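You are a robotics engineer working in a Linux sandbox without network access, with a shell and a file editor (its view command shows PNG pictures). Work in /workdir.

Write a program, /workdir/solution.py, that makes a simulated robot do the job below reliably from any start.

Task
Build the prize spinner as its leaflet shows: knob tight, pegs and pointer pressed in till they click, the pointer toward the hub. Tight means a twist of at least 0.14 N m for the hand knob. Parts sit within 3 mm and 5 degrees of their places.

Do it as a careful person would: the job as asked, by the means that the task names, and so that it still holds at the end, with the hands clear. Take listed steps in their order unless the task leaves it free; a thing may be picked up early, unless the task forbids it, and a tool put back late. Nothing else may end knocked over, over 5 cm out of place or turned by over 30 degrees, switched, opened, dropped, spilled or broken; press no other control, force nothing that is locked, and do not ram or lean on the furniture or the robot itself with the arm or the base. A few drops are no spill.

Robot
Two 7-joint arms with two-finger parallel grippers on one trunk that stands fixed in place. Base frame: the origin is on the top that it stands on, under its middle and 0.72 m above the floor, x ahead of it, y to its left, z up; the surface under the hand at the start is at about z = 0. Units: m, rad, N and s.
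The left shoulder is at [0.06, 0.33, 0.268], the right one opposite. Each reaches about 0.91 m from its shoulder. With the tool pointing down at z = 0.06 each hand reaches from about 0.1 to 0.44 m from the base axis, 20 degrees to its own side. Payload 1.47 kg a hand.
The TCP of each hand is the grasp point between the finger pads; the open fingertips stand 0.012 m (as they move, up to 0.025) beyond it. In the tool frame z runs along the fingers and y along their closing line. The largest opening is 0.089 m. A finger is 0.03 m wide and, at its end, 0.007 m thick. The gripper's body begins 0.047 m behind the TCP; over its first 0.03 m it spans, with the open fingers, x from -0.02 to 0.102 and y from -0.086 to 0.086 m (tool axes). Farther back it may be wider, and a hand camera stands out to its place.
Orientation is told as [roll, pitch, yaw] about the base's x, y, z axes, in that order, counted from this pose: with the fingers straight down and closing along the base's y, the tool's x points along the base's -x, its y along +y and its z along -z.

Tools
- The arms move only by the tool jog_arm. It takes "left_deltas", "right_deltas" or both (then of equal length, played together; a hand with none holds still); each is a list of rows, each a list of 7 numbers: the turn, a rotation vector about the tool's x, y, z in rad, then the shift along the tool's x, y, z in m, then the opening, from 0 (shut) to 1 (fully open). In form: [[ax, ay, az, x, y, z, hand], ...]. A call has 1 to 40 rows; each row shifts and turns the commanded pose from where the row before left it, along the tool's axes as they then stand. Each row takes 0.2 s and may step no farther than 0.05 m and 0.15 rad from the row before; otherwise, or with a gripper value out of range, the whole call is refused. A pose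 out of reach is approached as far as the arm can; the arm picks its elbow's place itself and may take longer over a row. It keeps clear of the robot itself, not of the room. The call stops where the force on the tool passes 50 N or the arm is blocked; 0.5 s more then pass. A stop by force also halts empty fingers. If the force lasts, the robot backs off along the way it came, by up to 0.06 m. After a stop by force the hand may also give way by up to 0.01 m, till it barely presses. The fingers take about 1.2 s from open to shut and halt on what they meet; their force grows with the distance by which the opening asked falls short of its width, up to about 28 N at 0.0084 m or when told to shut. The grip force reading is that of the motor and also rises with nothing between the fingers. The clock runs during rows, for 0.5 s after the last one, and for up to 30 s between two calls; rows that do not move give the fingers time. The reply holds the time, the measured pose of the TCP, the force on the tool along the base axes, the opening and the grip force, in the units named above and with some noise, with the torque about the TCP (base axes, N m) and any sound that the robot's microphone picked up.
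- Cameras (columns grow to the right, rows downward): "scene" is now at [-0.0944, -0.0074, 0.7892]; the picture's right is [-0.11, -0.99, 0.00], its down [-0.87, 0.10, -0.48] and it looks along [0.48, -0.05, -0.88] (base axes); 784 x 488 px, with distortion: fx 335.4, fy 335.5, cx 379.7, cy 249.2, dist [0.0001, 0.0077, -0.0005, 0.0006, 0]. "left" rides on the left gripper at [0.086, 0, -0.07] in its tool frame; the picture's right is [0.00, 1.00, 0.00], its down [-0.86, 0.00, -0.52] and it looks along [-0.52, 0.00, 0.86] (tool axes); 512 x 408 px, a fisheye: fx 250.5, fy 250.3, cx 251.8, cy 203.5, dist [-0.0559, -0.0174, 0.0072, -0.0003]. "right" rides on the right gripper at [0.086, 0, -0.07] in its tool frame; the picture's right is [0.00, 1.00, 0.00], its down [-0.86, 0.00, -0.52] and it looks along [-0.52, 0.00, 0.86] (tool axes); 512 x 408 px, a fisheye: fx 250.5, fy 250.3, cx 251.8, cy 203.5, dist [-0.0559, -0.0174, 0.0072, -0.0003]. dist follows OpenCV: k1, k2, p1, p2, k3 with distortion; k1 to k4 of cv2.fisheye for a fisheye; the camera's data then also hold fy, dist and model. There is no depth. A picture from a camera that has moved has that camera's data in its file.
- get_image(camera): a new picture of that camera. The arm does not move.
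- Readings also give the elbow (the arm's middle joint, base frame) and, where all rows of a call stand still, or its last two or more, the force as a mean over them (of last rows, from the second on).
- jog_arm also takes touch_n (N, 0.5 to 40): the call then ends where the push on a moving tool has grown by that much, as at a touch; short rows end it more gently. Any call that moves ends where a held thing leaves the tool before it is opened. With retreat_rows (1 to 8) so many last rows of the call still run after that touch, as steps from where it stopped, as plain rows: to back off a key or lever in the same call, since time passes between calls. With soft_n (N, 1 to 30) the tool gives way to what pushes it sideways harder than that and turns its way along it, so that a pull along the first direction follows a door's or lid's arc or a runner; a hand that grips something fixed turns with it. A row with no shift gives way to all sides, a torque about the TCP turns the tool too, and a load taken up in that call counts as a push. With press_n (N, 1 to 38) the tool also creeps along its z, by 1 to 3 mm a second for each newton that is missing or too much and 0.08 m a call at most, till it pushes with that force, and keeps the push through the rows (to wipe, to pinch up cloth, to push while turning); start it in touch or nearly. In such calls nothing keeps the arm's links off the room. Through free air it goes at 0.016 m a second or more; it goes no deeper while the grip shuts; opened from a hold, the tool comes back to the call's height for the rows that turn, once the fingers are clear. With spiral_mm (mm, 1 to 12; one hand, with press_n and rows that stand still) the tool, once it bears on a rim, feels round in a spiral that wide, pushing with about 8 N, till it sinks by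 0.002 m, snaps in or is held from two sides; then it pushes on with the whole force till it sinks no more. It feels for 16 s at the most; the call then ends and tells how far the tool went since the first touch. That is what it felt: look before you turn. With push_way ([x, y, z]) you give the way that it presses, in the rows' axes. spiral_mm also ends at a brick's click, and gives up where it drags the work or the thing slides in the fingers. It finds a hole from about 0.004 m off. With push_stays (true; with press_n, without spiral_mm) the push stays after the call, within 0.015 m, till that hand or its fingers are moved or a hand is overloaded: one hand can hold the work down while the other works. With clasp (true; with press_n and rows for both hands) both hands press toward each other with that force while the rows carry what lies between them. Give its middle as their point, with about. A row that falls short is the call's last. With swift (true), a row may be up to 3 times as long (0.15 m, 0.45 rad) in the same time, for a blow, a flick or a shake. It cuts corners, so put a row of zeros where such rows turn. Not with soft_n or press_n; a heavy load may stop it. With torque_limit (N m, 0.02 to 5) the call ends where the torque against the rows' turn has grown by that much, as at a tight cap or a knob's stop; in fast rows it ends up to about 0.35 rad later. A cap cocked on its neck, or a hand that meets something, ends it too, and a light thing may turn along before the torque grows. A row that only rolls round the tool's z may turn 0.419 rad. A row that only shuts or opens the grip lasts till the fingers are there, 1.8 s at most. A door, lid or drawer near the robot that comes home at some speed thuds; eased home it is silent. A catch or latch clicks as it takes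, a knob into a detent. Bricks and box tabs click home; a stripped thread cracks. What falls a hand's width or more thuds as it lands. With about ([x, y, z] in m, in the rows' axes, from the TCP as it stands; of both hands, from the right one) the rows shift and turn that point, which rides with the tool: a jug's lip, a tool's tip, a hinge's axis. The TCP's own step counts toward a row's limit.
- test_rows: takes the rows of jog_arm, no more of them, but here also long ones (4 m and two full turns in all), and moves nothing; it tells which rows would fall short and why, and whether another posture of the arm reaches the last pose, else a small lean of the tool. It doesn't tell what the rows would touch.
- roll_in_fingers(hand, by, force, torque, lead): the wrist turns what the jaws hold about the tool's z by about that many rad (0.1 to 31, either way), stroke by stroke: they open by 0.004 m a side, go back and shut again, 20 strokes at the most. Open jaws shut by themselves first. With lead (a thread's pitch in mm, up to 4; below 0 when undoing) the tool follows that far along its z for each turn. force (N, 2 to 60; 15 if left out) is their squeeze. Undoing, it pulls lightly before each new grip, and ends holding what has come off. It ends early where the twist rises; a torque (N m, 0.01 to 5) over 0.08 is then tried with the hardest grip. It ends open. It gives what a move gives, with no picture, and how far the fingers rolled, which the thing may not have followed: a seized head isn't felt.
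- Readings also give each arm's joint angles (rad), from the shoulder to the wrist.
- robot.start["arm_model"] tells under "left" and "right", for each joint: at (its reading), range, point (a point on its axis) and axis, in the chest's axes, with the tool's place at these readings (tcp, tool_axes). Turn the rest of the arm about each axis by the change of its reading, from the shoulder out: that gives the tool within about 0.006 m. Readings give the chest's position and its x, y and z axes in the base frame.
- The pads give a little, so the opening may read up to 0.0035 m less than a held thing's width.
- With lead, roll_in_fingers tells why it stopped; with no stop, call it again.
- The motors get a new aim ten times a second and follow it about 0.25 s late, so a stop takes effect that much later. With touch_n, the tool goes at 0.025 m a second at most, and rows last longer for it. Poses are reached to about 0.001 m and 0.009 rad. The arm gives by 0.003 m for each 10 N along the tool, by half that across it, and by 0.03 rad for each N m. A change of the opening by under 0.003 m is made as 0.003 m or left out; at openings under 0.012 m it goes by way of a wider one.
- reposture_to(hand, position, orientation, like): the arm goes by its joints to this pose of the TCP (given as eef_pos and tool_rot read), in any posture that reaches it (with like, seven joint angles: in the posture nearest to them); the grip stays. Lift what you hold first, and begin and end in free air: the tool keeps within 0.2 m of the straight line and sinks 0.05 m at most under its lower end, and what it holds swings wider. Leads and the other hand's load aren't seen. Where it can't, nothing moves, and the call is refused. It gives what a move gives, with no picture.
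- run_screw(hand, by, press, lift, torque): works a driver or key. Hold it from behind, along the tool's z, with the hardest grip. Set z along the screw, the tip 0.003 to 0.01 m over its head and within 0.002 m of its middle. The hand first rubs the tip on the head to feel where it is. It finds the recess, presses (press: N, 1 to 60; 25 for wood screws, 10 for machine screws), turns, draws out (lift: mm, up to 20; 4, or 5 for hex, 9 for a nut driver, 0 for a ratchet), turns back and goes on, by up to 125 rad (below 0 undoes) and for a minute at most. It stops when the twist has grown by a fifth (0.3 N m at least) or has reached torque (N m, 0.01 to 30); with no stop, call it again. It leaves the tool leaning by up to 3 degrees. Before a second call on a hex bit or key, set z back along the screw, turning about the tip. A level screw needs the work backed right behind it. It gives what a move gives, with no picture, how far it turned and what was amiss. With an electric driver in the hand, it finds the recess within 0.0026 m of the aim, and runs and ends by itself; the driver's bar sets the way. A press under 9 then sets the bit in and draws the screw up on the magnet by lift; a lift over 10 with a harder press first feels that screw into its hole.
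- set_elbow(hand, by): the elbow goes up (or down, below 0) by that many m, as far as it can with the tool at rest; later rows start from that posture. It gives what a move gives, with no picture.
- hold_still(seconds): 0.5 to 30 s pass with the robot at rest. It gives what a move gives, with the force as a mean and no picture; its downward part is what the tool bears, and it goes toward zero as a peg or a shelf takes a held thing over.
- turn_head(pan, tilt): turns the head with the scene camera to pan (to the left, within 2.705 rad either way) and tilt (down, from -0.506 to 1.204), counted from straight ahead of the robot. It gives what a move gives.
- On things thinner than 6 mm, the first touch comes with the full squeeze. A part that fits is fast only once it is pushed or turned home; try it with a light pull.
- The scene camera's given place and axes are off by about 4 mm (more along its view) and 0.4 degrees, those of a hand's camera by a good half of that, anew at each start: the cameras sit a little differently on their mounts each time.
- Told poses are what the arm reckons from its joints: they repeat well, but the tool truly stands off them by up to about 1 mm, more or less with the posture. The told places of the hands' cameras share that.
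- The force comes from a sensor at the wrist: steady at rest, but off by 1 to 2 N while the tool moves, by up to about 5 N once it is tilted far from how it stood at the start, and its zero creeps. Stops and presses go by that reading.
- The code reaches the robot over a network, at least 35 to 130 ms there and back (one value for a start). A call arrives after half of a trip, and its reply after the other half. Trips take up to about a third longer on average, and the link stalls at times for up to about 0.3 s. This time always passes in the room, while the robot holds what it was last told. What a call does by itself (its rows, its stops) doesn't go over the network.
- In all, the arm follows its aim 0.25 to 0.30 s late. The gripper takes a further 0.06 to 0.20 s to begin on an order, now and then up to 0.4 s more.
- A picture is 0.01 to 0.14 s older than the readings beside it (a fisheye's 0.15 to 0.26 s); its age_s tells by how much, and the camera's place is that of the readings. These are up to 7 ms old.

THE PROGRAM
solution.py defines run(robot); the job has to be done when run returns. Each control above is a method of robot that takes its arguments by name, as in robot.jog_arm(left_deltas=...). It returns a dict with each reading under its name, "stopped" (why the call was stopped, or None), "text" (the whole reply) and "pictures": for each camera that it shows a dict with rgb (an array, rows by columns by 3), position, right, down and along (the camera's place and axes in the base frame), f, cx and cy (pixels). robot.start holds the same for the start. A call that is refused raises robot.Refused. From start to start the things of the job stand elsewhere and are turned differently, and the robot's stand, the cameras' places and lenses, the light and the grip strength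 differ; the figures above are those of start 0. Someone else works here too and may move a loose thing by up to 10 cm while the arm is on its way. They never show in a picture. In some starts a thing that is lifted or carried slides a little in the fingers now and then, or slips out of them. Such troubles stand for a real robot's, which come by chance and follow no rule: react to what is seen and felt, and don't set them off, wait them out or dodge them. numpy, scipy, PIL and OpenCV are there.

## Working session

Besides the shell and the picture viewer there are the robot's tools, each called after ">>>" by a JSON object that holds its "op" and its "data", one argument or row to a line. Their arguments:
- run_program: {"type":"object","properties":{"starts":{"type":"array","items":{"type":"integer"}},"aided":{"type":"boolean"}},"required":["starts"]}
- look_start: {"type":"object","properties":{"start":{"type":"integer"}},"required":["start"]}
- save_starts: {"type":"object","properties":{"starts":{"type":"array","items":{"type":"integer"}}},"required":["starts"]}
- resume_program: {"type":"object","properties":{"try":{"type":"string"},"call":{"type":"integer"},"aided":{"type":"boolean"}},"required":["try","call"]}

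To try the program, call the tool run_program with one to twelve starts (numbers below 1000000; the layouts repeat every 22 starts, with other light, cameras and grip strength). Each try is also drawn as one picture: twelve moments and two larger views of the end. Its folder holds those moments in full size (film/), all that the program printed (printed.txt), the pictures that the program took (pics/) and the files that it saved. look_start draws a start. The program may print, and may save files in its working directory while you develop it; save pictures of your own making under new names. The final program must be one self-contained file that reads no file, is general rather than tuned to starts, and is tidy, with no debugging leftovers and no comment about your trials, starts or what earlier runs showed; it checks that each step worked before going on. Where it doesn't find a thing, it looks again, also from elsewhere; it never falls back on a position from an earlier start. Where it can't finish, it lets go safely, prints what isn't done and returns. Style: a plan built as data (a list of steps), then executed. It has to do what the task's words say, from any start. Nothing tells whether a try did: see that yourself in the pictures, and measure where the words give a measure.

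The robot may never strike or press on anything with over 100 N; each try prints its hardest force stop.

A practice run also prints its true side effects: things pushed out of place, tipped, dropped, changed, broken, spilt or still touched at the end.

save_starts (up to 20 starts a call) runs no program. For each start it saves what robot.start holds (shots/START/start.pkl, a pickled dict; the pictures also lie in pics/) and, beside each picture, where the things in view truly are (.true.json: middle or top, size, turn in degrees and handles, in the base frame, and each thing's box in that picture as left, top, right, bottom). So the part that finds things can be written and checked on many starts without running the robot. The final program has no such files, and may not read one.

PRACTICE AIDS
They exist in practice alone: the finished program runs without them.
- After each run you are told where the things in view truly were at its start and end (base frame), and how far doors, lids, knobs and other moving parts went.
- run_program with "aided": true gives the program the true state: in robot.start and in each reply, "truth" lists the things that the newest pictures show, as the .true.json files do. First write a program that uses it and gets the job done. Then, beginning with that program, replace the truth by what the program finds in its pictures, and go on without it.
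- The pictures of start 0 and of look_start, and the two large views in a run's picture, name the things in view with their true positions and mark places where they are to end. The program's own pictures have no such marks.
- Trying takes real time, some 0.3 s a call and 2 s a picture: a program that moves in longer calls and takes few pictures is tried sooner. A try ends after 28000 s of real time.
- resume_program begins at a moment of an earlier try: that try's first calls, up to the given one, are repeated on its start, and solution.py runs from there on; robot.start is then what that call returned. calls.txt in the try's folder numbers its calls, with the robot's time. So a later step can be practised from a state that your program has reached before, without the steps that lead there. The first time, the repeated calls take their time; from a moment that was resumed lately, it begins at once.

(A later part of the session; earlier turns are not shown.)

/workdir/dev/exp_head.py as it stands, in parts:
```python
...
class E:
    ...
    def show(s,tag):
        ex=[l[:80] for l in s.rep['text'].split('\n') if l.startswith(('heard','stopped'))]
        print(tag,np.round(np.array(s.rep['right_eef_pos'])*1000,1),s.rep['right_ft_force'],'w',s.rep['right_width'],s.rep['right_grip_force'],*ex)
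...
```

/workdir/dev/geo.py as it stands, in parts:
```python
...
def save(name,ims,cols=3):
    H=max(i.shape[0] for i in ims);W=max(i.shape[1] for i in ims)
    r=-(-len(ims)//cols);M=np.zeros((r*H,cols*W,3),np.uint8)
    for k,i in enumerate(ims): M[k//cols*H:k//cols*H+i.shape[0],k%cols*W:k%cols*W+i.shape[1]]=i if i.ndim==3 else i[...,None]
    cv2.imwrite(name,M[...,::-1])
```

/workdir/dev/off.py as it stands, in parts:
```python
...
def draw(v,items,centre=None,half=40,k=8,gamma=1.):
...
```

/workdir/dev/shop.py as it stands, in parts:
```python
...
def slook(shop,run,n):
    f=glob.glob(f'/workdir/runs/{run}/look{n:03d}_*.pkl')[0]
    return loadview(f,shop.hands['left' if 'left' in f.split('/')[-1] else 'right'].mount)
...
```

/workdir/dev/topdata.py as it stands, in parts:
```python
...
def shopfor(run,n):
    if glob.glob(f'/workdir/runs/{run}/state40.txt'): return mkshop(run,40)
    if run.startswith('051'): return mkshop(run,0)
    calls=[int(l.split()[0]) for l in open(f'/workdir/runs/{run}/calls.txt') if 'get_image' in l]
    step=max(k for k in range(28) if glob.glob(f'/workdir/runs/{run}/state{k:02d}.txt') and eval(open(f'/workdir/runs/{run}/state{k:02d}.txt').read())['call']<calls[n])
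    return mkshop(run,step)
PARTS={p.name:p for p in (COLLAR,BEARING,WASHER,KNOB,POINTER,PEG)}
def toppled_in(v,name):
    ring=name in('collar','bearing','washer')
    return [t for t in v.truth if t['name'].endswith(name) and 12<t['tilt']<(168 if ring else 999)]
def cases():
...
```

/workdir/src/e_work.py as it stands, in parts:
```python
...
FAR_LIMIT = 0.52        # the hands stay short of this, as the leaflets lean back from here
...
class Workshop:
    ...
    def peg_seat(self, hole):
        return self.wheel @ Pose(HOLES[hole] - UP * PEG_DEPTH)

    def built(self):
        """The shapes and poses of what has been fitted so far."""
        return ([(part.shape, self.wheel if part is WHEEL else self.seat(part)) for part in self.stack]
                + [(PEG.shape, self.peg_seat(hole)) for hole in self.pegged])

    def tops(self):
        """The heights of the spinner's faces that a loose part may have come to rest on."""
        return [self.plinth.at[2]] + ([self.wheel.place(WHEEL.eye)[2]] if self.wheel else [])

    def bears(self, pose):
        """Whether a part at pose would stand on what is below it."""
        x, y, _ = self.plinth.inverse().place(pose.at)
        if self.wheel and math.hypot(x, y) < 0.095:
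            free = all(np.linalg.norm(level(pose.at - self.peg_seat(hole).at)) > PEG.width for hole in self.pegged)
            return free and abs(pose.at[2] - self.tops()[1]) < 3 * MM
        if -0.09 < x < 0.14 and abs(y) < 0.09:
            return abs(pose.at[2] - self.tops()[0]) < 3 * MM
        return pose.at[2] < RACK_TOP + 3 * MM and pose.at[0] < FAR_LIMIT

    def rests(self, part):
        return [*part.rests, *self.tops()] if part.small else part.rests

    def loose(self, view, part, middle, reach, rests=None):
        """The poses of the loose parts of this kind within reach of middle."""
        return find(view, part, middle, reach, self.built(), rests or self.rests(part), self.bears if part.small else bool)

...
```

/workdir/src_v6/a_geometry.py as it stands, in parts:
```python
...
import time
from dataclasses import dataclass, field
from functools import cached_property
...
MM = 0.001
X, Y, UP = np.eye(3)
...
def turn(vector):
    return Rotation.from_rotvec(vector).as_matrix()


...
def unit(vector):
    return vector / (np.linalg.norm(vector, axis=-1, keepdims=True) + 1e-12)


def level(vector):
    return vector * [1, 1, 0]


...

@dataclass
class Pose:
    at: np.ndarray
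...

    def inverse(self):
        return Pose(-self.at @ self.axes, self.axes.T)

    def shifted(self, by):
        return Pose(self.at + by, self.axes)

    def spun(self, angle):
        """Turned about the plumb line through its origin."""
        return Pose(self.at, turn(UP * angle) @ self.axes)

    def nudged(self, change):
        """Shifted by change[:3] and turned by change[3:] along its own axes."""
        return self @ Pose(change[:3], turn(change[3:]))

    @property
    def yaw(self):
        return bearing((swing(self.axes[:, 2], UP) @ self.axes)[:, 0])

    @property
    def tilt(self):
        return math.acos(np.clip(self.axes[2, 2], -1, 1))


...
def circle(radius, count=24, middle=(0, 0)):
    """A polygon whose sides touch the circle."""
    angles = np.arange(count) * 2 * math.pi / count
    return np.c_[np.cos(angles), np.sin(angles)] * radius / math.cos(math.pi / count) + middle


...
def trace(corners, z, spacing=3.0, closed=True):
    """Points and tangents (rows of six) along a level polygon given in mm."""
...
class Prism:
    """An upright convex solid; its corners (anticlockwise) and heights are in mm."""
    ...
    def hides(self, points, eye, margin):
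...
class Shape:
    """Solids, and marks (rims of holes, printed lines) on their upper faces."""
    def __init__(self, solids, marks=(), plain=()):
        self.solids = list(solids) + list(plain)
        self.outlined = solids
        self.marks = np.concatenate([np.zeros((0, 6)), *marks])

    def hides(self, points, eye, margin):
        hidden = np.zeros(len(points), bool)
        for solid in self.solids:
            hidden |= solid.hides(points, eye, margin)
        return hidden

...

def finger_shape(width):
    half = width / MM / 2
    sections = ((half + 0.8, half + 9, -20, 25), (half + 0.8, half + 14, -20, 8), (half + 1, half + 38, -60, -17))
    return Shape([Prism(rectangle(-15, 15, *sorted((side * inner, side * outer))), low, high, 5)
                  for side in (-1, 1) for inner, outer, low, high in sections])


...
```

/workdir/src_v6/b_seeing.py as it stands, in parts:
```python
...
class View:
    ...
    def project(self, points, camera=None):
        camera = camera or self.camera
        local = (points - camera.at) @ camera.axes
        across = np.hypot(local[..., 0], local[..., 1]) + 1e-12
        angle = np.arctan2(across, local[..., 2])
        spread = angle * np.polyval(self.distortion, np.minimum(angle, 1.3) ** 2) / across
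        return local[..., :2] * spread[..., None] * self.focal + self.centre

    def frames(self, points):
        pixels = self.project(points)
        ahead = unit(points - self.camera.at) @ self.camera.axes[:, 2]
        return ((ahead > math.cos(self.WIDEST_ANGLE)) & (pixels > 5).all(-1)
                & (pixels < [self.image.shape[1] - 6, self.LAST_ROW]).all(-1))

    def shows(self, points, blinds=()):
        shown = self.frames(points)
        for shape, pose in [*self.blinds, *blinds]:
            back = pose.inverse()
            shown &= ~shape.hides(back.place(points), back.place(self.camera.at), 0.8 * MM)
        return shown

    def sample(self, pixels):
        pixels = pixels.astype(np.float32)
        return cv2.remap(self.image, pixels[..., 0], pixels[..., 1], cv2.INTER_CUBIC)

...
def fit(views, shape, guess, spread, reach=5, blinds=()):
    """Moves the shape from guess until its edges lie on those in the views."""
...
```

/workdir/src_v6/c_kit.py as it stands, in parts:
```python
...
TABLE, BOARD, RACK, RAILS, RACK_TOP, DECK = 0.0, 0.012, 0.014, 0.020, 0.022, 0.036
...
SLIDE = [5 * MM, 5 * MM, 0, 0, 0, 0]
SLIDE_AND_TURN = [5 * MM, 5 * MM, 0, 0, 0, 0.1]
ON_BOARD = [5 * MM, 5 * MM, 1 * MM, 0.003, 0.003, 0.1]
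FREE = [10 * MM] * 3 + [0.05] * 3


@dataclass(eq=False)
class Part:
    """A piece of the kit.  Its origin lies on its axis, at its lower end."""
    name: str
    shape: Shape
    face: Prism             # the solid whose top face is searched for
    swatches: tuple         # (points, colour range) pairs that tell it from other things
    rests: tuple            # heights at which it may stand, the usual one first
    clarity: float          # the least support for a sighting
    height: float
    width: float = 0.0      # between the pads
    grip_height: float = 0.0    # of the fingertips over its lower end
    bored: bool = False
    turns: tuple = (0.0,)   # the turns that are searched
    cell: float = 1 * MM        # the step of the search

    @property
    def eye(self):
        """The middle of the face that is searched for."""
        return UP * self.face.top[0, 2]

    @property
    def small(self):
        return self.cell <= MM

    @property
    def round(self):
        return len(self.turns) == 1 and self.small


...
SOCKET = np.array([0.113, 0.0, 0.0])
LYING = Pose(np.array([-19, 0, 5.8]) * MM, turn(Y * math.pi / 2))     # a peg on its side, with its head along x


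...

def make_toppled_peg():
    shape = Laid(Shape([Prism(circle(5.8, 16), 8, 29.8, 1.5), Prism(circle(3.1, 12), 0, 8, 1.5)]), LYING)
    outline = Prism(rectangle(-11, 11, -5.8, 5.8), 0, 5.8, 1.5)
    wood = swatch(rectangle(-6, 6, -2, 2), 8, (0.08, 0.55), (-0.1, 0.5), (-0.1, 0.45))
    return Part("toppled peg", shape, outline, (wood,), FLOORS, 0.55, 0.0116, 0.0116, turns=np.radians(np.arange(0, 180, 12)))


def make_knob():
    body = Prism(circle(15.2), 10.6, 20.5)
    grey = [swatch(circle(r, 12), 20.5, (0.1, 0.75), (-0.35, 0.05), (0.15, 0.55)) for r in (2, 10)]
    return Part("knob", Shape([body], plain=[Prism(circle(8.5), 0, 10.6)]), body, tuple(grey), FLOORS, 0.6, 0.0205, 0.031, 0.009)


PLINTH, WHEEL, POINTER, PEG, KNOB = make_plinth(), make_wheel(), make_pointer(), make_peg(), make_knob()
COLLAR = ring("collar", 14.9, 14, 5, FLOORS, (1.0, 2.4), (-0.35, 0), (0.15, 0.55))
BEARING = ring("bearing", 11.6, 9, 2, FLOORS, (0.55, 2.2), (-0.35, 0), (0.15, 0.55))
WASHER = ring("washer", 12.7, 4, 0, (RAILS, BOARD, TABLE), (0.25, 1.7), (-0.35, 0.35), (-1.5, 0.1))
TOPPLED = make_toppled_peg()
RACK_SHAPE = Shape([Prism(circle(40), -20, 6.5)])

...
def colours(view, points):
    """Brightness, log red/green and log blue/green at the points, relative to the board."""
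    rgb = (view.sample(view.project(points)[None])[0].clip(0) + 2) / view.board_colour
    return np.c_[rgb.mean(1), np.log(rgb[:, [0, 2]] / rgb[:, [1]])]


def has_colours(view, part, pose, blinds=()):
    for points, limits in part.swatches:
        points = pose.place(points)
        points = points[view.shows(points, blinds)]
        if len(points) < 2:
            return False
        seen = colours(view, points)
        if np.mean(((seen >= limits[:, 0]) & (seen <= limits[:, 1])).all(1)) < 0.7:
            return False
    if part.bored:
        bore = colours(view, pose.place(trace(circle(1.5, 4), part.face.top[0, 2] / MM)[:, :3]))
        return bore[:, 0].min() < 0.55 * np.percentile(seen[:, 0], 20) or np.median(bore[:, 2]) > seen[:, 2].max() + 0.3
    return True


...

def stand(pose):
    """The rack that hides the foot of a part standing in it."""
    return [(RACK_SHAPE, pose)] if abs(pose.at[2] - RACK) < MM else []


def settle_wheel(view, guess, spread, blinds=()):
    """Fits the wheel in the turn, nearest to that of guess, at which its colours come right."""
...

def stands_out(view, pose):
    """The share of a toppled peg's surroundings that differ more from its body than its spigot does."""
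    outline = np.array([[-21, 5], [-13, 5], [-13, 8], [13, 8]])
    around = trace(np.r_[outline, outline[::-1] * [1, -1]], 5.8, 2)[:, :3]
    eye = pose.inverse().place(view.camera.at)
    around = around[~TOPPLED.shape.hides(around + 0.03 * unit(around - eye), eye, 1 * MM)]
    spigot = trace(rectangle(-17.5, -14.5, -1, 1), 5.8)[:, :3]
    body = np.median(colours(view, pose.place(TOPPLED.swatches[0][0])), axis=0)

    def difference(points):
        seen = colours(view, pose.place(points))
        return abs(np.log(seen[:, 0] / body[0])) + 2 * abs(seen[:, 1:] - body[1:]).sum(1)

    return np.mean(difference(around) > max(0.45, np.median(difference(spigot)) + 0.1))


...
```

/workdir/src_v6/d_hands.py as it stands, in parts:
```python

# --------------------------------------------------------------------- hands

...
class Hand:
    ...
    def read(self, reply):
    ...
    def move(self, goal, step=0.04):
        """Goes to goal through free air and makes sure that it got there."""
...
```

View /tmp/o.png

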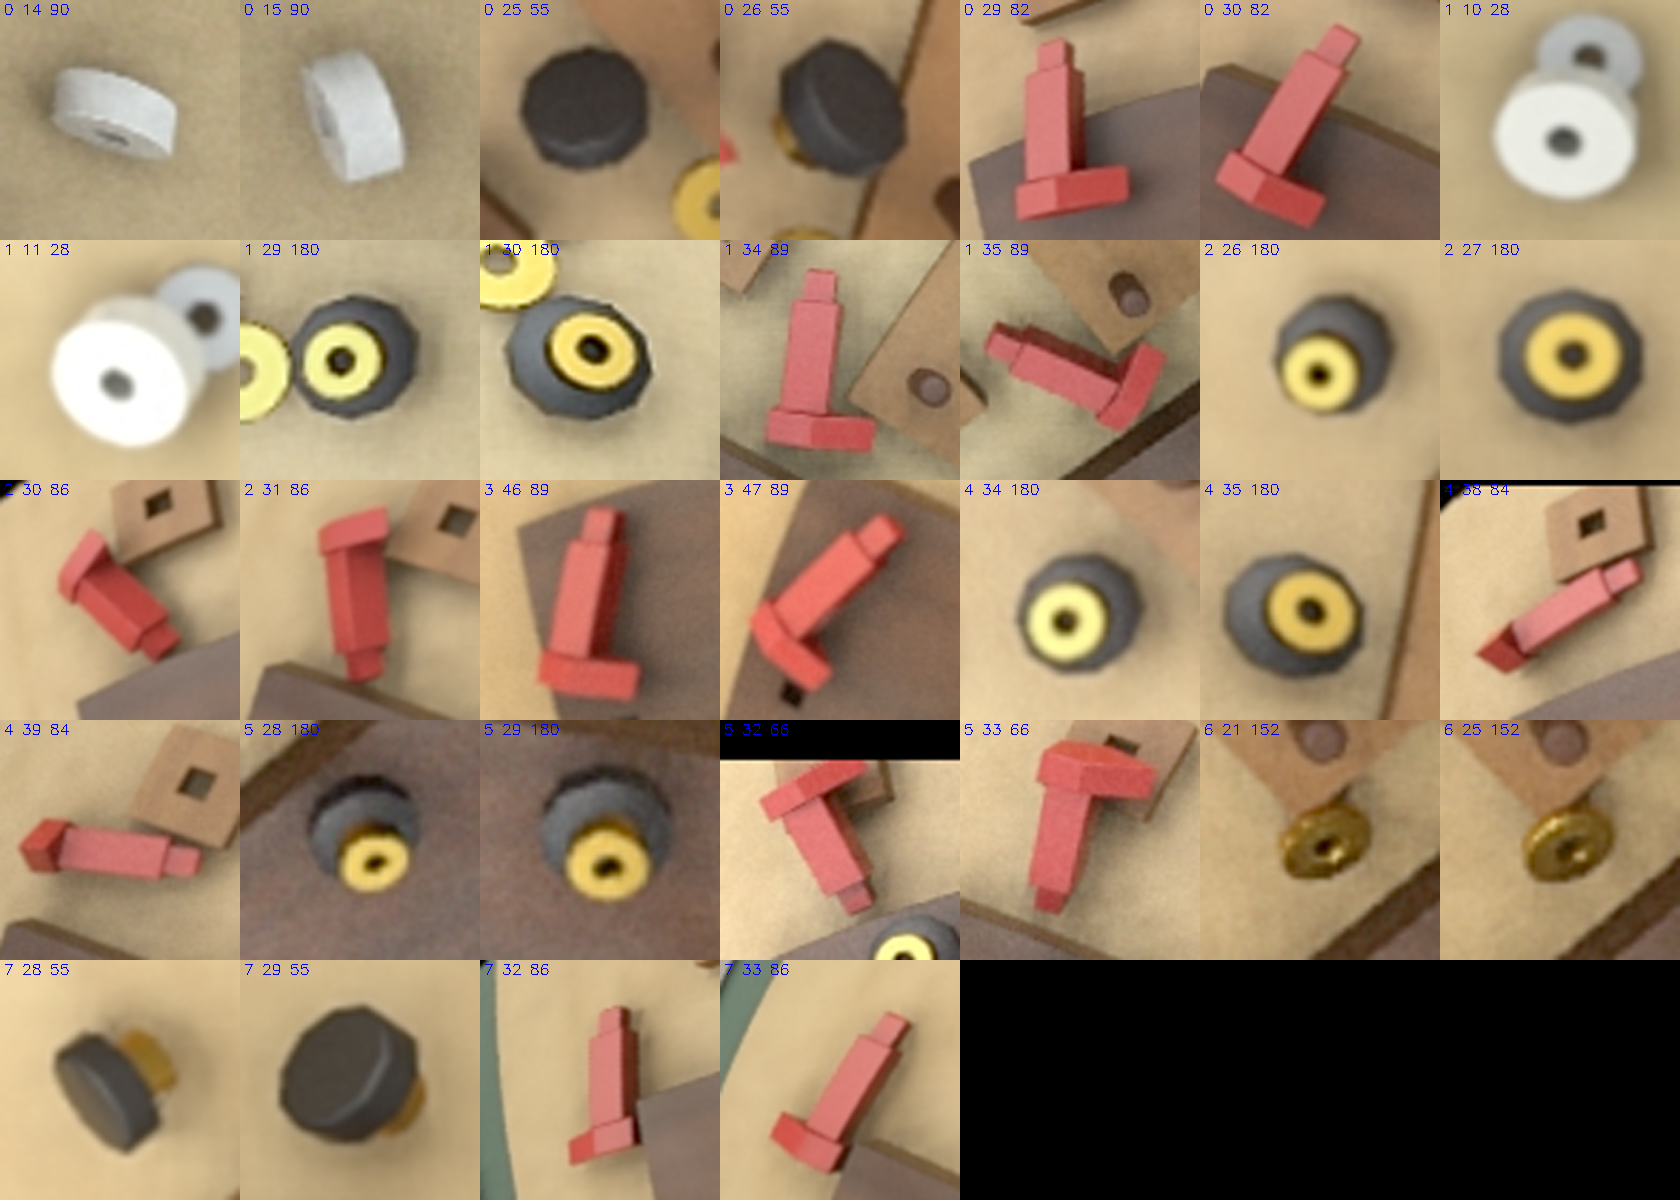

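```bash
cd /workdir; cp -r src src_v7; python3 - <<'E'
p='src/a_geometry.py'; s=open(p).read()
def rep(a,b):
    global s
    assert s.count(a)==1,(s.count(a),a)
    s=s.replace(a,b)
i=s.index('@dataclass\nclass Laid:'); j=s.index('def finger_shape')
s=s[:i]+s[j:]
rep('''    def inverse(self):
        return Pose(-self.at''','''    def place_edges(self, edges):
        return np.c_[self.place(edges[:, :3]), edges[:, 3:] @ self.axes.T]

    def inverse(self):
        return Pose(-self.at''')
rep('''        self.marks = np.concatenate([np.zeros((0, 6)), *marks])
''','''        self.marks = np.concatenate([np.zeros((0, 6)), *marks])

    @cached_property
    def rims(self):
        """Points that reach as far as its solids do."""
        return np.concatenate([rim[:, :3] for solid in self.solids for rim in (solid.top, solid.bottom)])
''')
rep('from dataclasses import dataclass, field','from dataclasses import dataclass, field, replace')
open(p,'w').write(s)

p='src/c_kit.py'; s=open(p).read()
rep('''    cell: float = 1 * MM        # the step of the search
''','''    cell: float = 1 * MM        # the step of the search
    attitudes: tuple = ()   # the poses, over a point of the floor, in which a toppled part is searched for
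''')
rep('''    @property
    def small(self):''','''    @property
    def middle(self):
        return UP * self.height / 2

    @property
    def small(self):''')
rep('''LYING = Pose(np.array([-19, 0, 5.8]) * MM, turn(Y * math.pi / 2))     # a peg on its side, with its head along x
''','')
i=s.index('def make_toppled_peg'); j=s.index('def make_knob')
s=s[:i]+s[j:]
rep('''PLINTH, WHEEL, POINTER, PEG, KNOB = make''','''def toppled(part, shape, core, colour, tilts, rolls=1):
    """The part as it looks when it has fallen over; core are points within it that show its colour from any side."""
    attitudes = []
    for tilt in np.radians(tilts):
        for way in np.radians(np.arange(0, 360, 15)) if tilt < 3 else [0.0]:
            for roll in np.arange(rolls) * 2 * math.pi / rolls:
                axes = turn(UP * way) @ turn(Y * tilt) @ turn(UP * roll)
                attitudes.append(Pose(-level(axes @ part.middle) - UP * (shape.rims @ axes[2]).min(), axes))
    return replace(part, name="toppled " + part.name, shape=shape, swatches=((core, np.array(colour)),),
                   rests=(BOARD, TABLE), clarity=0.5, bored=False, attitudes=tuple(attitudes))


def toppled_ring(part, *colour):
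    height = part.height / MM
    shape = Shape(part.shape.solids, [trace(circle(4.1, 12), z) for z in (0, height)])
    return toppled(part, shape, trace(circle(0.35 * part.width / MM, 12), height / 2)[:, :3], colour, (30, 60, 90))


PLINTH, WHEEL, POINTER, PEG, KNOB = make''')
rep('''TOPPLED = make_toppled_peg()
''','''TOPPLED = {
    COLLAR: toppled_ring(COLLAR, (0.6, 2.4), (-0.35, 0.05), (0.1, 0.55)),
    BEARING: toppled_ring(BEARING, (0.3, 2.2), (-0.35, 0.05), (0.1, 0.55)),
    WASHER: toppled_ring(WASHER, (0.1, 1.7), (-0.2, 0.45), (-2.5, -0.2)),
    KNOB: toppled(KNOB, Shape([Prism(circle(15.4), 10.6, 21.5), Prism(circle(8.5), 0, 10.6)], [trace(circle(3, 12), 0)]),
                  trace(circle(13, 12), 16)[:, :3], ((0.03, 0.75), (-0.35, 0.15), (0.05, 0.65)), (55, 90, 180)),
    PEG: toppled(PEG, Shape([Prism(circle(5.8, 16), 8, 29.8, 1.5), Prism(circle(3.1, 12), 0, 8, 1.5)]),
                 np.outer(range(12, 28, 2), UP * MM), ((0.08, 0.55), (-0.1, 0.5), (-0.1, 0.45)), (90,)),
    POINTER: toppled(POINTER, POINTER.shape, np.outer(range(5, 62, 6), UP * MM),
                     ((0.15, 1.2), (0.45, 2.2), (-0.1, 0.7)), (68, 88), 8),
}
''')
i=s.index('def has_colours'); j=s.index('def stand(pose)')
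s=s[:i]+'''def within(seen, limits):
    return ((seen >= limits[:, 0]) & (seen <= limits[:, 1])).all(1)


def has_colours(view, part, pose, blinds=()):
    for points, limits in part.swatches:
        points = pose.place(points)
        points = points[view.shows(points, blinds)]
        if len(points) < 2:
            return False
        seen = colours(view, points)
        if np.mean(within(seen, limits)) < (0.55 if part.attitudes else 0.7):
            return False
    if part.bored:
        bore = colours(view, pose.place(trace(circle(1.5, 4), part.face.top[0, 2] / MM)[:, :3]))
        return bore[:, 0].min() < 0.55 * np.percentile(seen[:, 0], 20) or np.median(bore[:, 2]) > seen[:, 2].max() + 0.3
    return True


def plan_grid(middle, cell, half):
    offsets = np.arange(-half, half + 1) * cell
    return middle + np.dstack([*np.meshgrid(offsets, offsets), np.zeros([len(offsets)] * 2)])


def outline_places(view, outlines, cell, middle, reach, count):
    """Where, on middle's level and within reach of it, the picture's edges best follow one of the outlines.

    Gives pairs of an outline's number and a place.
    """
    margin = math.ceil(max(abs(outline[:, :2]).max() for outline in outlines) / cell) + 1
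    grid = plan_grid(middle, cell, math.ceil(reach / cell) + margin)
    plan = cv2.GaussianBlur(view.sample(view.project(grid)), (0, 0), 0.8)
    slope = cv2.Sobel(plan, cv2.CV_32F, 1, 0, scale=1 / 8) + 1j * cv2.Sobel(plan, cv2.CV_32F, 0, 1, scale=1 / 8)
    floor = (2 + 0.02 * plan.mean(2)) ** 2
    grain = view.frames(grid) * (slope ** 2).sum(2) / ((abs(slope) ** 2).sum(2) + floor)
    grain = np.dstack([grain.real, grain.imag]).astype(np.float32)
    scores = []
    for outline in outlines:
        across = -(outline[:, 3] + 1j * outline[:, 4]) ** 2
        stencil = np.zeros((2 * margin + 1, 2 * margin + 1, 2), np.float32)
        columns, rows = (np.round(outline[:, :2] / cell).astype(int) + margin).T
        np.add.at(stencil, (rows, columns), np.c_[across.real, across.imag] / len(outline))
        scores.append(cv2.matchTemplate(grain, stencil, cv2.TM_CCORR))
    best, which = np.max(scores, axis=0), np.argmax(scores, axis=0)
    rows, columns = np.nonzero((best == cv2.dilate(best, np.ones((7, 7)))) & (best > 0.15))
    return [(which[rows[i], columns[i]], grid[rows[i] + margin, columns[i] + margin])
            for i in np.argsort(-best[rows, columns])[:count]]


def standing_guesses(view, part, middle, reach):
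    """Poses on the floor around middle at which the part's top face seems to show."""
    turns = [Pose(-part.eye).spun(angle) for angle in part.turns]
    outlines = [pose.place_edges(part.face.top) for pose in turns]
    return [turns[number].shifted(place) for number, place in
            outline_places(view, outlines, part.cell, middle + part.eye, reach, 80 if part.small else 4)]


def cast_outline(shape, pose, eye):
    """The shape's edges as they show from eye against the level z = 0."""
    edges = pose.place_edges(shape.edges(pose.inverse().place(eye)))
    here, onward = (eye + (points - eye) * eye[2] / (eye[2] - points[:, 2:])
                    for points in (edges[:, :3], edges[:, :3] + 0.1 * MM * edges[:, 3:]))
    return np.c_[here, unit(onward - here)]


def toppled_guesses(view, part, middle, reach, possible):
    """Poses on the floor around middle at which the toppled part's outline seems to show, where its colour does."""
    spots = plan_grid(middle, 3 * MM, math.ceil(reach / (3 * MM))).reshape(-1, 3)
    spots = spots[view.shows(spots + UP * 8 * MM)]
    spots = spots[within(colours(view, spots + UP * 8 * MM), part.swatches[0][1])] if len(spots) else spots
    tiles = np.round((spots - middle) / 0.06)
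    for tile in np.unique(tiles, axis=0):
        patch = spots[(tiles == tile).all(1)]
        if len(patch) >= 4 and any(map(possible, patch)):
            centre = (patch.min(0) + patch.max(0)) / 2
            outlines = [cast_outline(part.shape, pose, view.camera.at - centre) for pose in part.attitudes]
            span = np.ptp(patch, axis=0).max() / 2 + 0.015
            for number, place in outline_places(view, outlines, part.cell, centre, span, 8):
                if possible(place):
                    yield part.attitudes[number].shifted(place)


'''+s[j:]
i=s.index('def stands_out'); j=s.index('# --------------------------------------------------------------------- hands') if '- hands' in s else len(s)
s=s[:i]+'''def stands_out(view, part, pose):
    """The share of the part's near surroundings in the picture that differ from its colour."""
    eye = pose.inverse().place(view.camera.at)
    edges = part.shape.edges(eye)
    aside = 2.5 * MM * unit(np.cross(edges[:, 3:], edges[:, :3] - eye))
    around = np.r_[edges[:, :3] + aside, edges[:, :3] - aside]
    around = around[~part.shape.hides(around + 0.05 * unit(around - eye), eye, 1.5 * MM)]
    seen, body = colours(view, pose.place(around)), np.median(colours(view, pose.place(part.swatches[0][0])), axis=0)
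    return np.mean(abs(np.log(seen[:, 0] / body[0])) + 2 * abs(seen[:, 1:] - body[1:]).sum(1) > 0.45)


def settle_toppled(views, part, guess, blinds):
    """Fits a toppled part in all ways that it can move."""
    centred = Pose(part.middle)
    sighting = fit(views, part.shape, guess, ANYHOW, 3 + len(views), blinds)
    sighting.support *= np.mean([stands_out(view, part, sighting.pose) for view in views])
    return sighting


def find(view, part, middle, reach, blinds, rests, possible=np.any):
    """The poses of all such parts that rest within reach of middle, the clearest first."""
    clarity = part.clarity - (0.05 if part.attitudes else 0.15) * (reach < 0.03)
    spread = SLIDE if part.round else SLIDE_AND_TURN if part.small else ON_BOARD

    def merit(sighting):
        return sighting.support + 0.12 * (abs(sighting.pose.at[2] - part.rests[0]) < MM and not part.attitudes)

    def direction(sighting):
        return unit(sighting.pose.place(part.middle if part.attitudes else part.eye) - view.camera.at)

    found = []
    for floor in (level(middle) + UP * rest for rest in rests):
        if part.attitudes:
            found += [settle_toppled([view], part, pose, blinds) for pose in toppled_guesses(view, part, floor, reach, possible)
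                      if has_colours(view, part, pose, blinds)]
            continue
        for pose in standing_guesses(view, part, floor, reach):
            if part is WHEEL:
                found.append(settle_wheel(view, pose, spread, blinds))
            elif possible(pose.at) and has_colours(view, part, pose, blinds):
                found += [fit([view], part.shape, pose, spread, pixels, [*blinds, *stand(pose)]) for pixels in (3, 5)]
    distinct = []
    for sighting in sorted(found, key=merit, reverse=True):
        if (sighting.support > clarity and sighting.count >= 15 and has_colours(view, part, sighting.pose, blinds)
                and all(np.linalg.norm(direction(sighting) - direction(other)) > 0.05 for other in distinct)):
            distinct.append(sighting)
    if distinct: print("    found", part.name, [(*np.round(s.pose.at / MM, 1).tolist(), round(float(s.support), 2), *[round(math.degrees(s.pose.tilt))] * bool(part.attitudes)) for s in distinct])  #dbg
    return [sighting.pose for sighting in distinct]
'''+s[j:]
rep('''FREE = [10 * MM] * 3 + [0.05] * 3
''','''FREE = [10 * MM] * 3 + [0.05] * 3
ANYHOW = [5 * MM] * 3 + [0.15] * 3
''')
open(p,'w').write(s)
p='src/e_work.py'; s=open(p).read()
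i=s.index('    def bears('); j=s.index('    def rests(')
s=s[:i]+'''    def bears(self, point):
        """Whether there is a floor for a loose part at point."""
        x, y, _ = self.plinth.inverse().place(point)
        if self.wheel and math.hypot(x, y) < 0.095:
            free = all(np.linalg.norm(level(point - self.peg_seat(hole).at)) > PEG.width for hole in self.pegged)
            return free and abs(point[2] - self.tops()[1]) < 3 * MM
        if -0.09 < x < 0.14 and abs(y) < 0.09:
            return abs(point[2] - self.tops()[0]) < 3 * MM
        return point[2] < RACK_TOP + 3 * MM and point[0] < FAR_LIMIT

'''+s[j:]
rep("self.bears if part.small else bool)","self.bears if part.small else np.any)")
open(p,'w').write(s)
E
tail -5 src/c_kit.py; head -8 src/d_hands.py; nproc
cat > dev/x11.py <<'E'
exec(open('/workdir/dev/topdata.py').read())
import io,contextlib
C=cases()+[('039_start6',49,'peg'),('039_start6',91,'peg'),('039_start6',92,'peg'),('038_start0',92,'peg')]
if sys.argv[1:]: C=[c for c in C if c[2] in sys.argv[1:]]
def one(c):
    run,n,name=c; shop=shopfor(run,n); v=slook(shop,run,n); t=time.time(); part=TOPPLED[PARTS[name]]
    buf=io.StringIO()
    with contextlib.redirect_stdout(buf): f=shop.loose(v,part,v.camera.at,.22)
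    sup=[x[3] for x in eval(buf.getvalue().split(part.name)[1])] if f else []
    out=[]; T=[t for t in v.truth if t['name'].endswith(name)]; seen=set(); TT=toppled_in(v,name)
    for p,s in zip(f,sup):
        c=p.place(part.middle); d=[np.linalg.norm(np.cross(unit(np.array(t['centre'])-v.camera.at),c-v.camera.at)) for t in T]; k=int(np.argmin(d))
        if d[k]<.012 and T[k] in TT:
            seen.add(k); out.append('ok %.2f(d%.0f dz%.0f t%.0f/%d)'%(s,d[k]/MM,(c-T[k]['centre'])[2]/MM,np.degrees(p.tilt),T[k]['tilt']))
        else: out.append(('STAND' if d[k]<.012 else 'FALSE')+'%.2f%s'%(s,np.round(c/MM).astype(int)))
    miss=[np.round(np.array(t['centre'])*1000).astype(int).tolist() for k,t in enumerate(T) if t in TT and k not in seen and v.shows(np.array([t['centre']])+UP*.006,shop.built())[0]]
    return f'{run[:3]}_{run[-1]} {n} {name} %.0fs '%(time.time()-t)+' '.join(out)+(f'  MISS {miss}' if miss else '')
from multiprocessing import Pool
with Pool(2) as p: print('\n'.join(p.map(one,sorted(C,key=lambda c:c[2]),1)))
E
time OMP_NUM_THREADS=1 python3 dev/x11.py
```

```text
        if (sighting.support > clarity and sighting.count >= 15 and has_colours(view, part, sighting.pose, blinds)
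                and all(np.linalg.norm(direction(sighting) - direction(other)) > 0.05 for other in distinct)):
            distinct.append(sighting)
    if distinct: print("    found", part.name, [(*np.round(s.pose.at / MM, 1).tolist(), round(float(s.support), 2), *[round(math.degrees(s.pose.tilt))] * bool(part.attitudes)) for s in distinct])  #dbg
    return [sighting.pose for sighting in distinct]


# --------------------------------------------------------------------- hands

FULL_WIDTH = 0.0888
FINGER_WIDTH = 0.03
FINGERTIP = 0.0247      # how far the fingertips stand beyond the TCP
CLEAR_HEIGHT = 0.135    # all that stands on the board is lower than this
2
051_0 14 collar 4s ok 1.00(d1 dz-4 t89/90) FALSE0.69[284  22  11]
051_0 15 collar 5s ok 0.87(d1 dz-4 t90/90) FALSE0.67[373 209  13] FALSE0.64[292  14  17] FALSE0.51[ 397 -141   55]
051_0 16 collar 6s ok 0.93(d2 dz-3 t96/90) FALSE0.72[286  17  10] FALSE0.61[457 299  16] FALSE0.61[447 337  23] FALSE0.58[478 321  16] FALSE0.55[333 226  14] FALSE0.51[382 233  23] FALSE0.50[382   5  50] FALSE0.50[399 -60  53]
051_1 10 collar 3s ok 0.99(d1 dz1 t28/28) FALSE0.70[360 281  15] FALSE0.64[373 260  19] FALSE0.57[355 204  12] FALSE0.56[419 311  30] FALSE0.56[374 237  22] FALSE0.52[355 253  11] FALSE0.51[327 233  14]
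051_1 11 collar 7s ok 1.00(d1 dz1 t26/28) FALSE0.76[ 22 287  27] FALSE0.62[455 307  16] FALSE0.58[376 262  13] FALSE0.57[367 238  34] FALSE0.57[428 320  19] FALSE0.53[356 254  11]
051_1 13 collar 6s ok 0.86(d1 dz-1 t27/28) FALSE0.63[365 259  30] FALSE0.59[419 312  29] FALSE0.55[226 264  21] FALSE0.53[364 231  30] FALSE0.50[355 206  16]
051_1 14 collar 8s ok 0.98(d1 dz-1 t28/28) FALSE0.79[ 22 287  27] FALSE0.59[455 307  16] FALSE0.57[363 257  12] FALSE0.54[420 316  30] FALSE0.53[366 237  35]
051_1 16 collar 6s ok 0.89(d1 dz-2 t26/27) FALSE0.74[363 282  11] FALSE0.61[353 238  25] FALSE0.60[229 256  11] FALSE0.58[418 312  30] FALSE0.54[437 302  32] FALSE0.52[360 254  14] FALSE0.52[355 205  15] FALSE0.51[ 67 273  28]
051_1 17 collar 8s ok 0.92(d1 dz2 t27/27) FALSE0.74[ 22 287  26] FALSE0.60[443 302  27] FALSE0.56[366 258  11] FALSE0.56[385 253  14] FALSE0.55[428 320  20] FALSE0.55[223 259  20] FALSE0.52[360 225  35]
051_1 19 collar 6s ok 0.91(d1 dz0 t26/27) FALSE0.66[364 259  32] FALSE0.57[419 313  29] FALSE0.53[345 209  31] FALSE0.52[364 231  30]
051_1 20 collar 8s ok 0.99(d1 dz-1 t26/27) FALSE0.79[ 21 287  26] FALSE0.59[420 316  30] FALSE0.59[454 307  15] FALSE0.57[366 258  27] FALSE0.53[368 241  34] FALSE0.51[222 262  11] FALSE0.51[349 251  28] FALSE0.50[425 332  34]
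051_1 36 collar 5s ok 0.96(d1 dz-1 t33/27) FALSE0.58[434 299  20] FALSE0.57[381 251  27] FALSE0.54[375 237  21] FALSE0.54[423 312  24] FALSE0.53[228 253  24] FALSE0.51[448 305  17]
051_1 41 collar 5s ok 0.99(d1 dz0 t26/27) FALSE0.68[224 263  12] FALSE0.62[355 221  14] FALSE0.61[348 266  13] FALSE0.58[443 343  13] FALSE0.57[434 286  30] FALSE0.56[377 238  17]
051_0 25 knob 6s ok 0.92(d4 dz-10 t51/55)
051_0 26 knob 5s ok 0.81(d3 dz-8 t58/55)
051_0 30 knob 7s ok 0.92(d3 dz-9 t58/55) FALSE0.52[ 502 -195   34]
051_0 31 knob 5s ok 0.92(d3 dz-6 t60/55) FALSE0.51[ 424 -127    9]
051_0 35 knob 9s ok 0.87(d2 dz-3 t58/55) FALSE0.61[287  25  20] FALSE0.56[ 400 -153   44]
051_1 29 knob 6s ok 0.92(d4 dz0 t178/180) FALSE0.60[ 394 -165   27] FALSE0.51[266 -65  49]
051_1 30 knob 6s ok 0.93(d4 dz-1 t178/180)
051_1 35 knob 6s ok 0.91(d3 dz1 t178/180) FALSE0.54[ 392 -163   26]
051_2 26 knob 6s ok 0.95(d1 dz-1 t176/180) FALSE0.65[304 -73  50]
051_2 27 knob 5s ok 1.00(d2 dz2 t179/180) FALSE0.60[418 -50  51]
051_2 32 knob 6s ok 0.93(d1 dz-2 t176/180)
051_4 34 knob 6s ok 0.92(d3 dz-2 t177/180) FALSE0.65[311 -81  49] FALSE0.62[302 -62  56]
051_4 35 knob 4s ok 0.92(d6 dz-4 t179/180) FALSE0.60[301 -37  47]
051_4 40 knob 6s ok 0.93(d3 dz-3 t177/180)
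051_5 28 knob 6s FALSE0.60[ 506 -392   22] FALSE0.56[ 502 -127   30]  MISS [[353, -141, 47]]
051_5 29 knob 6s ok 0.87(d1 dz3 t175/180)
051_5 32 knob 9s ok 0.77(d2 dz5 t179/180) FALSE0.66[ 497 -147   39] FALSE0.54[496 -85  36]
051_5 33 knob 9s ok 0.92(d1 dz3 t177/180)
051_5 34 knob 6s ok 0.96(d2 dz0 t174/180)
051_5 38 knob 7s ok 0.89(d1 dz2 t175/180)
051_5 39 knob 6s ok 0.87(d0 dz0 t175/180)
051_7 28 knob 6s ok 0.93(d1 dz-10 t56/55) FALSE0.66[ 107 -292   14]
051_7 29 knob 4s ok 0.93(d1 dz-12 t53/55)
051_7 34 knob 5s ok 0.88(d1 dz-13 t55/55)
040_0 16 peg 4s ok 0.97(d1 dz-4 t84/90) ok 0.93(d2 dz-4 t93/90) ok 0.80(d2 dz3 t74/90) FALSE0.63[ 360 -248   22] STAND0.60[ 211 -221   20] ok 0.52(d2 dz1 t93/90) STAND0.51[ 277 -220    4]
040_0 19 peg 5s ok 0.98(d1 dz-10 t99/90) ok 0.95(d1 dz-7 t85/90) ok 0.87(d2 dz-11 t76/90) ok 0.86(d1 dz-3 t89/90) ok 0.82(d3 dz6 t93/90) ok 0.65(d7 dz-0 t89/90) STAND0.61[ 279 -217   24] FALSE0.56[ 371 -227   14] FALSE0.53[ 469 -309    6]
040_0 22 peg 5s ok 0.96(d2 dz-9 t81/90) ok 0.96(d2 dz-6 t86/90) ok 0.95(d2 dz-6 t89/90) ok 0.89(d2 dz-5 t94/90) ok 0.87(d2 dz-3 t99/90) ok 0.83(d2 dz-2 t89/90) FALSE0.54[ 365 -247    9] FALSE0.52[ 377 -110   41]  MISS [[389, -117, 42]]
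040_0 23 peg 6s ok 1.00(d2 dz-10 t106/90) ok 0.95(d2 dz-2 t96/90) ok 0.95(d2 dz-6 t93/90) ok 0.90(d2 dz-11 t98/90) ok 0.89(d3 dz-1 t91/90) ok 0.77(d9 dz1 t102/90) ok 0.64(d7 dz1 t85/90) FALSE0.64[ 245 -203   17] FALSE0.60[ 364 -230   12]
040_0 24 peg 4s ok 0.94(d1 dz-6 t96/90) ok 0.92(d2 dz-3 t96/90) ok 0.87(d2 dz-8 t100/90) ok 0.85(d1 dz-4 t100/90) FALSE0.54[ 369 -217    9] STAND0.51[ 218 -393   20] FALSE0.51[ 359 -250   23]  MISS [[270, -136, 74], [389, -117, 42]]
040_0 25 peg 2s ok 0.93(d8 dz-3 t81/90) ok 0.90(d7 dz-14 t83/90) ok 0.89(d1 dz-6 t96/90) FALSE0.67[ 370 -217    8]  MISS [[389, -117, 42], [443, -189, 18]]
040_0 28 peg 5s ok 0.97(d2 dz-2 t91/90) ok 0.95(d2 dz-2 t100/90) ok 0.94(d1 dz-9 t91/90) ok 0.74(d8 dz-8 t95/90) ok 0.72(d3 dz-13 t98/90) ok 0.69(d9 dz0 t93/90) ok 0.68(d2 dz-7 t83/90) ok 0.65(d6 dz-0 t95/90) FALSE0.59[ 356 -231   24] FALSE0.54[ 374 -230   21]
040_0 29 peg 5s ok 0.95(d1 dz-6 t88/90) ok 0.94(d2 dz-4 t91/90) ok 0.80(d8 dz-7 t85/90) ok 0.78(d2 dz0 t89/90) ok 0.71(d3 dz-11 t100/90) FALSE0.67[ 360 -229   22] ok 0.67(d6 dz8 t85/90) ok 0.56(d9 dz1 t91/90)
040_0 30 peg 5s ok 0.98(d1 dz-11 t79/90) ok 0.96(d2 dz-7 t83/90) ok 0.91(d2 dz-6 t91/90) ok 0.90(d1 dz-3 t90/90) ok 0.90(d2 dz-3 t98/90) ok 0.85(d2 dz-5 t84/90) ok 0.77(d2 dz-9 t96/90) FALSE0.58[ 373 -123   45] FALSE0.58[ 359 -234   28] FALSE0.55[ 267 -187   24] FALSE0.52[384 -97  45] FALSE0.51[ 362 -249   19] FALSE0.51[186 -98   9]  MISS [[389, -117, 42]]
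040_0 31 peg 4s ok 0.96(d1 dz-8 t81/90) ok 0.93(d2 dz-6 t90/90) ok 0.92(d2 dz-7 t79/90) ok 0.89(d2 dz-7 t95/90) ok 0.87(d1 dz-1 t96/90) ok 0.84(d2 dz-2 t82/90) ok 0.72(d9 dz4 t86/90)  MISS [[278, -194, 18]]
040_0 32 peg 4s ok 1.00(d2 dz-22 t103/90) ok 0.96(d2 dz-1 t93/90) ok 0.94(d3 dz-4 t103/90) ok 0.90(d2 dz-8 t85/90) ok 0.85(d8 dz-2 t83/90) ok 0.84(d3 dz-12 t80/90) ok 0.84(d7 dz-6 t81/90) FALSE0.70[ 359 -228   12] FALSE0.66[ 252 -286   20] ok 0.66(d5 dz3 t95/90) FALSE0.62[ 249 -176    0]  MISS [[389, -117, 42]]
040_0 33 peg 4s ok 0.93(d1 dz-3 t93/90) ok 0.93(d2 dz-9 t88/90) ok 0.92(d2 dz-6 t77/90) ok 0.88(d3 dz-11 t80/90) ok 0.88(d2 dz-6 t96/90) ok 0.87(d2 dz-5 t89/90) FALSE0.52[ 247 -284   15]  MISS [[389, -117, 42]]
040_0 34 peg 3s ok 0.97(d2 dz-9 t81/90) ok 0.94(d2 dz-7 t91/90) ok 0.94(d2 dz-4 t96/90) ok 0.90(d2 dz-5 t95/90) ok 0.87(d1 dz-1 t88/90) ok 0.85(d8 dz-5 t80/90) ok 0.84(d6 dz2 t84/90) FALSE0.54[ 359 -218   -1]  MISS [[389, -117, 42]]
040_0 35 peg 3s ok 0.96(d2 dz-10 t93/90) ok 0.94(d2 dz-4 t87/90) ok 0.92(d1 dz-10 t95/90) ok 0.92(d1 dz-7 t98/90) ok 0.91(d6 dz-1 t84/90) FALSE0.59[ 365 -407   -8]  MISS [[389, -117, 42]]
040_0 36 peg 4s ok 0.93(d2 dz-6 t81/90) ok 0.92(d2 dz-6 t95/90) ok 0.85(d9 dz7 t94/90) ok 0.81(d3 dz-1 t89/90) FALSE0.59[ 182 -158   10]  MISS [[389, -117, 42]]
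040_0 37 peg 5s ok 0.97(d6 dz0 t82/90) ok 0.94(d2 dz-1 t96/90) ok 0.91(d3 dz-9 t88/90) ok 0.86(d9 dz-3 t101/90) FALSE0.77[ 206 -168   48] ok 0.72(d7 dz-8 t81/90) ok 0.63(d5 dz-1 t98/90) FALSE0.60[ 358 -257    3] FALSE0.54[ 358 -233   19]  MISS [[389, -117, 42]]
039_6 49 peg 4s FALSE0.76[ 390 -245   13] FALSE0.68[ 371 -248   24] FALSE0.61[ 231 -219    8]
039_6 91 peg 4s ok 0.84(d1 dz-3 t84/122) FALSE0.56[ 268 -193   23]
039_6 92 peg 5s ok 0.80(d2 dz-11 t89/122) FALSE0.64[ 401 -239    3] FALSE0.62[ 391 -109   43] FALSE0.59[ 281 -214    5] FALSE0.53[ 377 -240    2]
038_0 92 peg 4s ok 0.88(d2 dz-9 t97/90) FALSE0.53[ 362 -249   17]
051_0 29 pointer 8s ok 0.90(d9 dz-1 t81/82) FALSE0.54[ 395 -147   41]
051_0 30 pointer 5s FALSE0.54[ 379 -150   54]  MISS [[371, -173, 44]]
051_0 31 pointer 7s   MISS [[371, -173, 44]]
051_0 35 pointer 20s ok 0.94(d7 dz-4 t83/82) FALSE0.58[ 384 -200   33] FALSE0.53[345 183  24]
051_0 36 pointer 29s ok 0.94(d8 dz-7 t83/82) FALSE0.68[ 388 -153   45] FALSE0.65[ 385 -205   30] FALSE0.65[345  62  24] FALSE0.62[346 184  30] FALSE0.56[317 191  19] FALSE0.55[319  65  12] FALSE0.52[ 365 -153   48]
051_1 34 pointer 8s FALSE0.78[ 316 -203   17]  MISS [[305, -208, 23]]
051_1 35 pointer 7s ok 0.84(d6 dz3 t68/89)
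051_1 39 pointer 8s ok 0.84(d8 dz-8 t89/89)
051_2 30 pointer 7s ok 0.87(d2 dz-9 t87/86) FALSE0.55[ 428 -237   16]
051_2 31 pointer 8s ok 0.90(d2 dz-3 t85/86) FALSE0.59[ 419 -199   -4]
051_2 32 pointer 6s ok 0.95(d1 dz-7 t89/86)
051_3 46 pointer 7s ok 0.75(d4 dz-1 t75/89) FALSE0.55[ 375 -137   64]
051_3 47 pointer 6s ok 0.70(d9 dz-15 t81/89)
051_3 52 pointer 23s ok 0.75(d4 dz0 t87/89) FALSE0.61[311 192  39] FALSE0.55[338  75  16] FALSE0.54[ 383 -112   39]
051_3 53 pointer 26s ok 0.75(d5 dz3 t94/89) FALSE0.59[342  74  11] ok 0.57(d10 dz5 t72/89) FALSE0.56[339 201  12] FALSE0.51[381 -98  51] FALSE0.51[307 204  16]
051_4 38 pointer 5s ok 0.67(d7 dz-10 t89/84) FALSE0.53[ 443 -205   12]
051_4 39 pointer 9s ok 0.91(d4 dz-16 t86/84) FALSE0.52[ 432 -205   24]
051_4 40 pointer 5s ok 0.85(d4 dz-12 t86/84) FALSE0.62[ 463 -198    9] FALSE0.57[ 444 -200    5]
051_5 32 pointer 10s ok 0.91(d5 dz-1 t68/66) FALSE0.51[ 393 -231   30]
051_5 33 pointer 5s ok 0.93(d6 dz-2 t66/66)
051_5 34 pointer 5s ok 0.81(d5 dz-5 t67/66)
051_5 38 pointer 19s ok 0.81(d5 dz-1 t62/66) FALSE0.65[ 388 -240   22] FALSE0.57[366 178  22] FALSE0.51[ 399 -228   17]
051_7 32 pointer 12s ok 0.79(d4 dz17 t74/86)
051_7 33 pointer 5s ok 0.80(d6 dz1 t73/86) FALSE0.54[ 437 -195   23]
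051_6 21 washer 3s FALSE0.98[ 370 -255   15] ok 0.88(d1 dz-1 t28/152)
051_6 25 washer 3s FALSE0.94[ 370 -260   14] FALSE0.91[ 371 -244   12] ok 0.88(d1 dz-0 t27/152) FALSE0.85[ 416 -184   21]
051_6 26 washer 4s ok 0.80(d1 dz-1 t31/152)
051_6 29 washer 2s ok 1.00(d1 dz-0 t20/152) FALSE0.98[ 368 -254   14] FALSE0.96[ 382 -236   15]
051_6 30 washer 2s ok 0.82(d1 dz-5 t36/152) FALSE0.67[ 306 -218   14]
051_6 31 washer 3s FALSE0.99[ 363 -258   30] FALSE0.96[ 395 -186   23] ok 0.92(d1 dz-7 t26/152) FALSE0.85[ 220 -186   23] FALSE0.80[ 245 -185   21]
051_6 35 washer 3s ok 1.00(d0 dz-1 t30/152) FALSE1.00[ 365 -248   26] FALSE0.99[ 232 -215   25] FALSE0.99[ 288 -215   24] FALSE0.98[297 131  24] FALSE0.98[ 266 -214   26] FALSE0.97[ 249 -214   26] FALSE0.96[376  96  12] FALSE0.92[325 111  15] FALSE0.67[ 385 -229   24] FALSE0.56[390 157  25]
051_6 36 washer 3s ok 1.00(d0 dz0 t30/152) FALSE0.99[348  94  22] FALSE0.98[332  99  25] FALSE0.97[308 119  23] FALSE0.97[293 140  22] FALSE0.61[421 105  25] FALSE0.60[422 147  20] FALSE0.51[392 174  13] FALSE0.51[413 129  12]
real	4m58.661s
user	9m42.672s
sys	0m2.319s
```

```bash
cd /workdir; cat > /tmp/v.py <<'E'
exec(open('/workdir/dev/topdata.py').read())
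ims=[]
for run,n,c in [('040_start0',k,[389,-117,42]) for k in (22,30,33,36,37)]+[('040_start0',31,[278,-194,18]),('040_start0',24,[270,-136,74]),('051_start5',28,[353,-141,47]),('039_start6',91,None),('039_start6',92,None)]:
    shop=shopfor(run,n); v=slook(shop,run,n); c=np.array(c)*MM if c else np.array(toppled_in(v,'peg')[0]['centre'])
    ims.append(draw(v,[],c,half=30,k=5,gamma=.7)); print(n,colours(v,c[None]),colours(v,c[None]+[[.015,0,0],[0,.02,0]]).ravel())
save('/tmp/o.png',ims,5)
E
python3 /tmp/v.py
```

```text
22 [[0.27 0.18 0.15]] [0.41 0.1  0.22 0.31 0.06 0.25]
30 [[0.26 0.17 0.1 ]] [0.45 0.08 0.23 0.32 0.05 0.2 ]
33 [[0.28 0.25 0.03]] [0.36 0.1  0.16 0.33 0.07 0.21]
36 [[0.45 0.08 0.23]] [0.43 0.07 0.22 0.4  0.04 0.23]
37 [[0.45 0.12 0.2 ]] [0.44 0.06 0.2  0.4  0.05 0.23]
31 [[ 0.22  0.35 -0.12]] [ 0.6   0.03 -0.07  0.1   0.38 -0.65]
24 [[0.3  0.21 0.08]] [0.64 0.66 0.2  0.48 0.79 0.13]
28 [[ 0.63  0.09 -0.49]] [ 0.4   0.06  0.22  0.44  0.1  -0.3 ]
91 [[0.37 0.17 0.16]] [ 0.6   0.02 -0.06  0.12  0.33 -0.32]
92 [[0.37 0.19 0.13]] [ 0.67  0.   -0.01  1.02 -0.03 -0.34]
```

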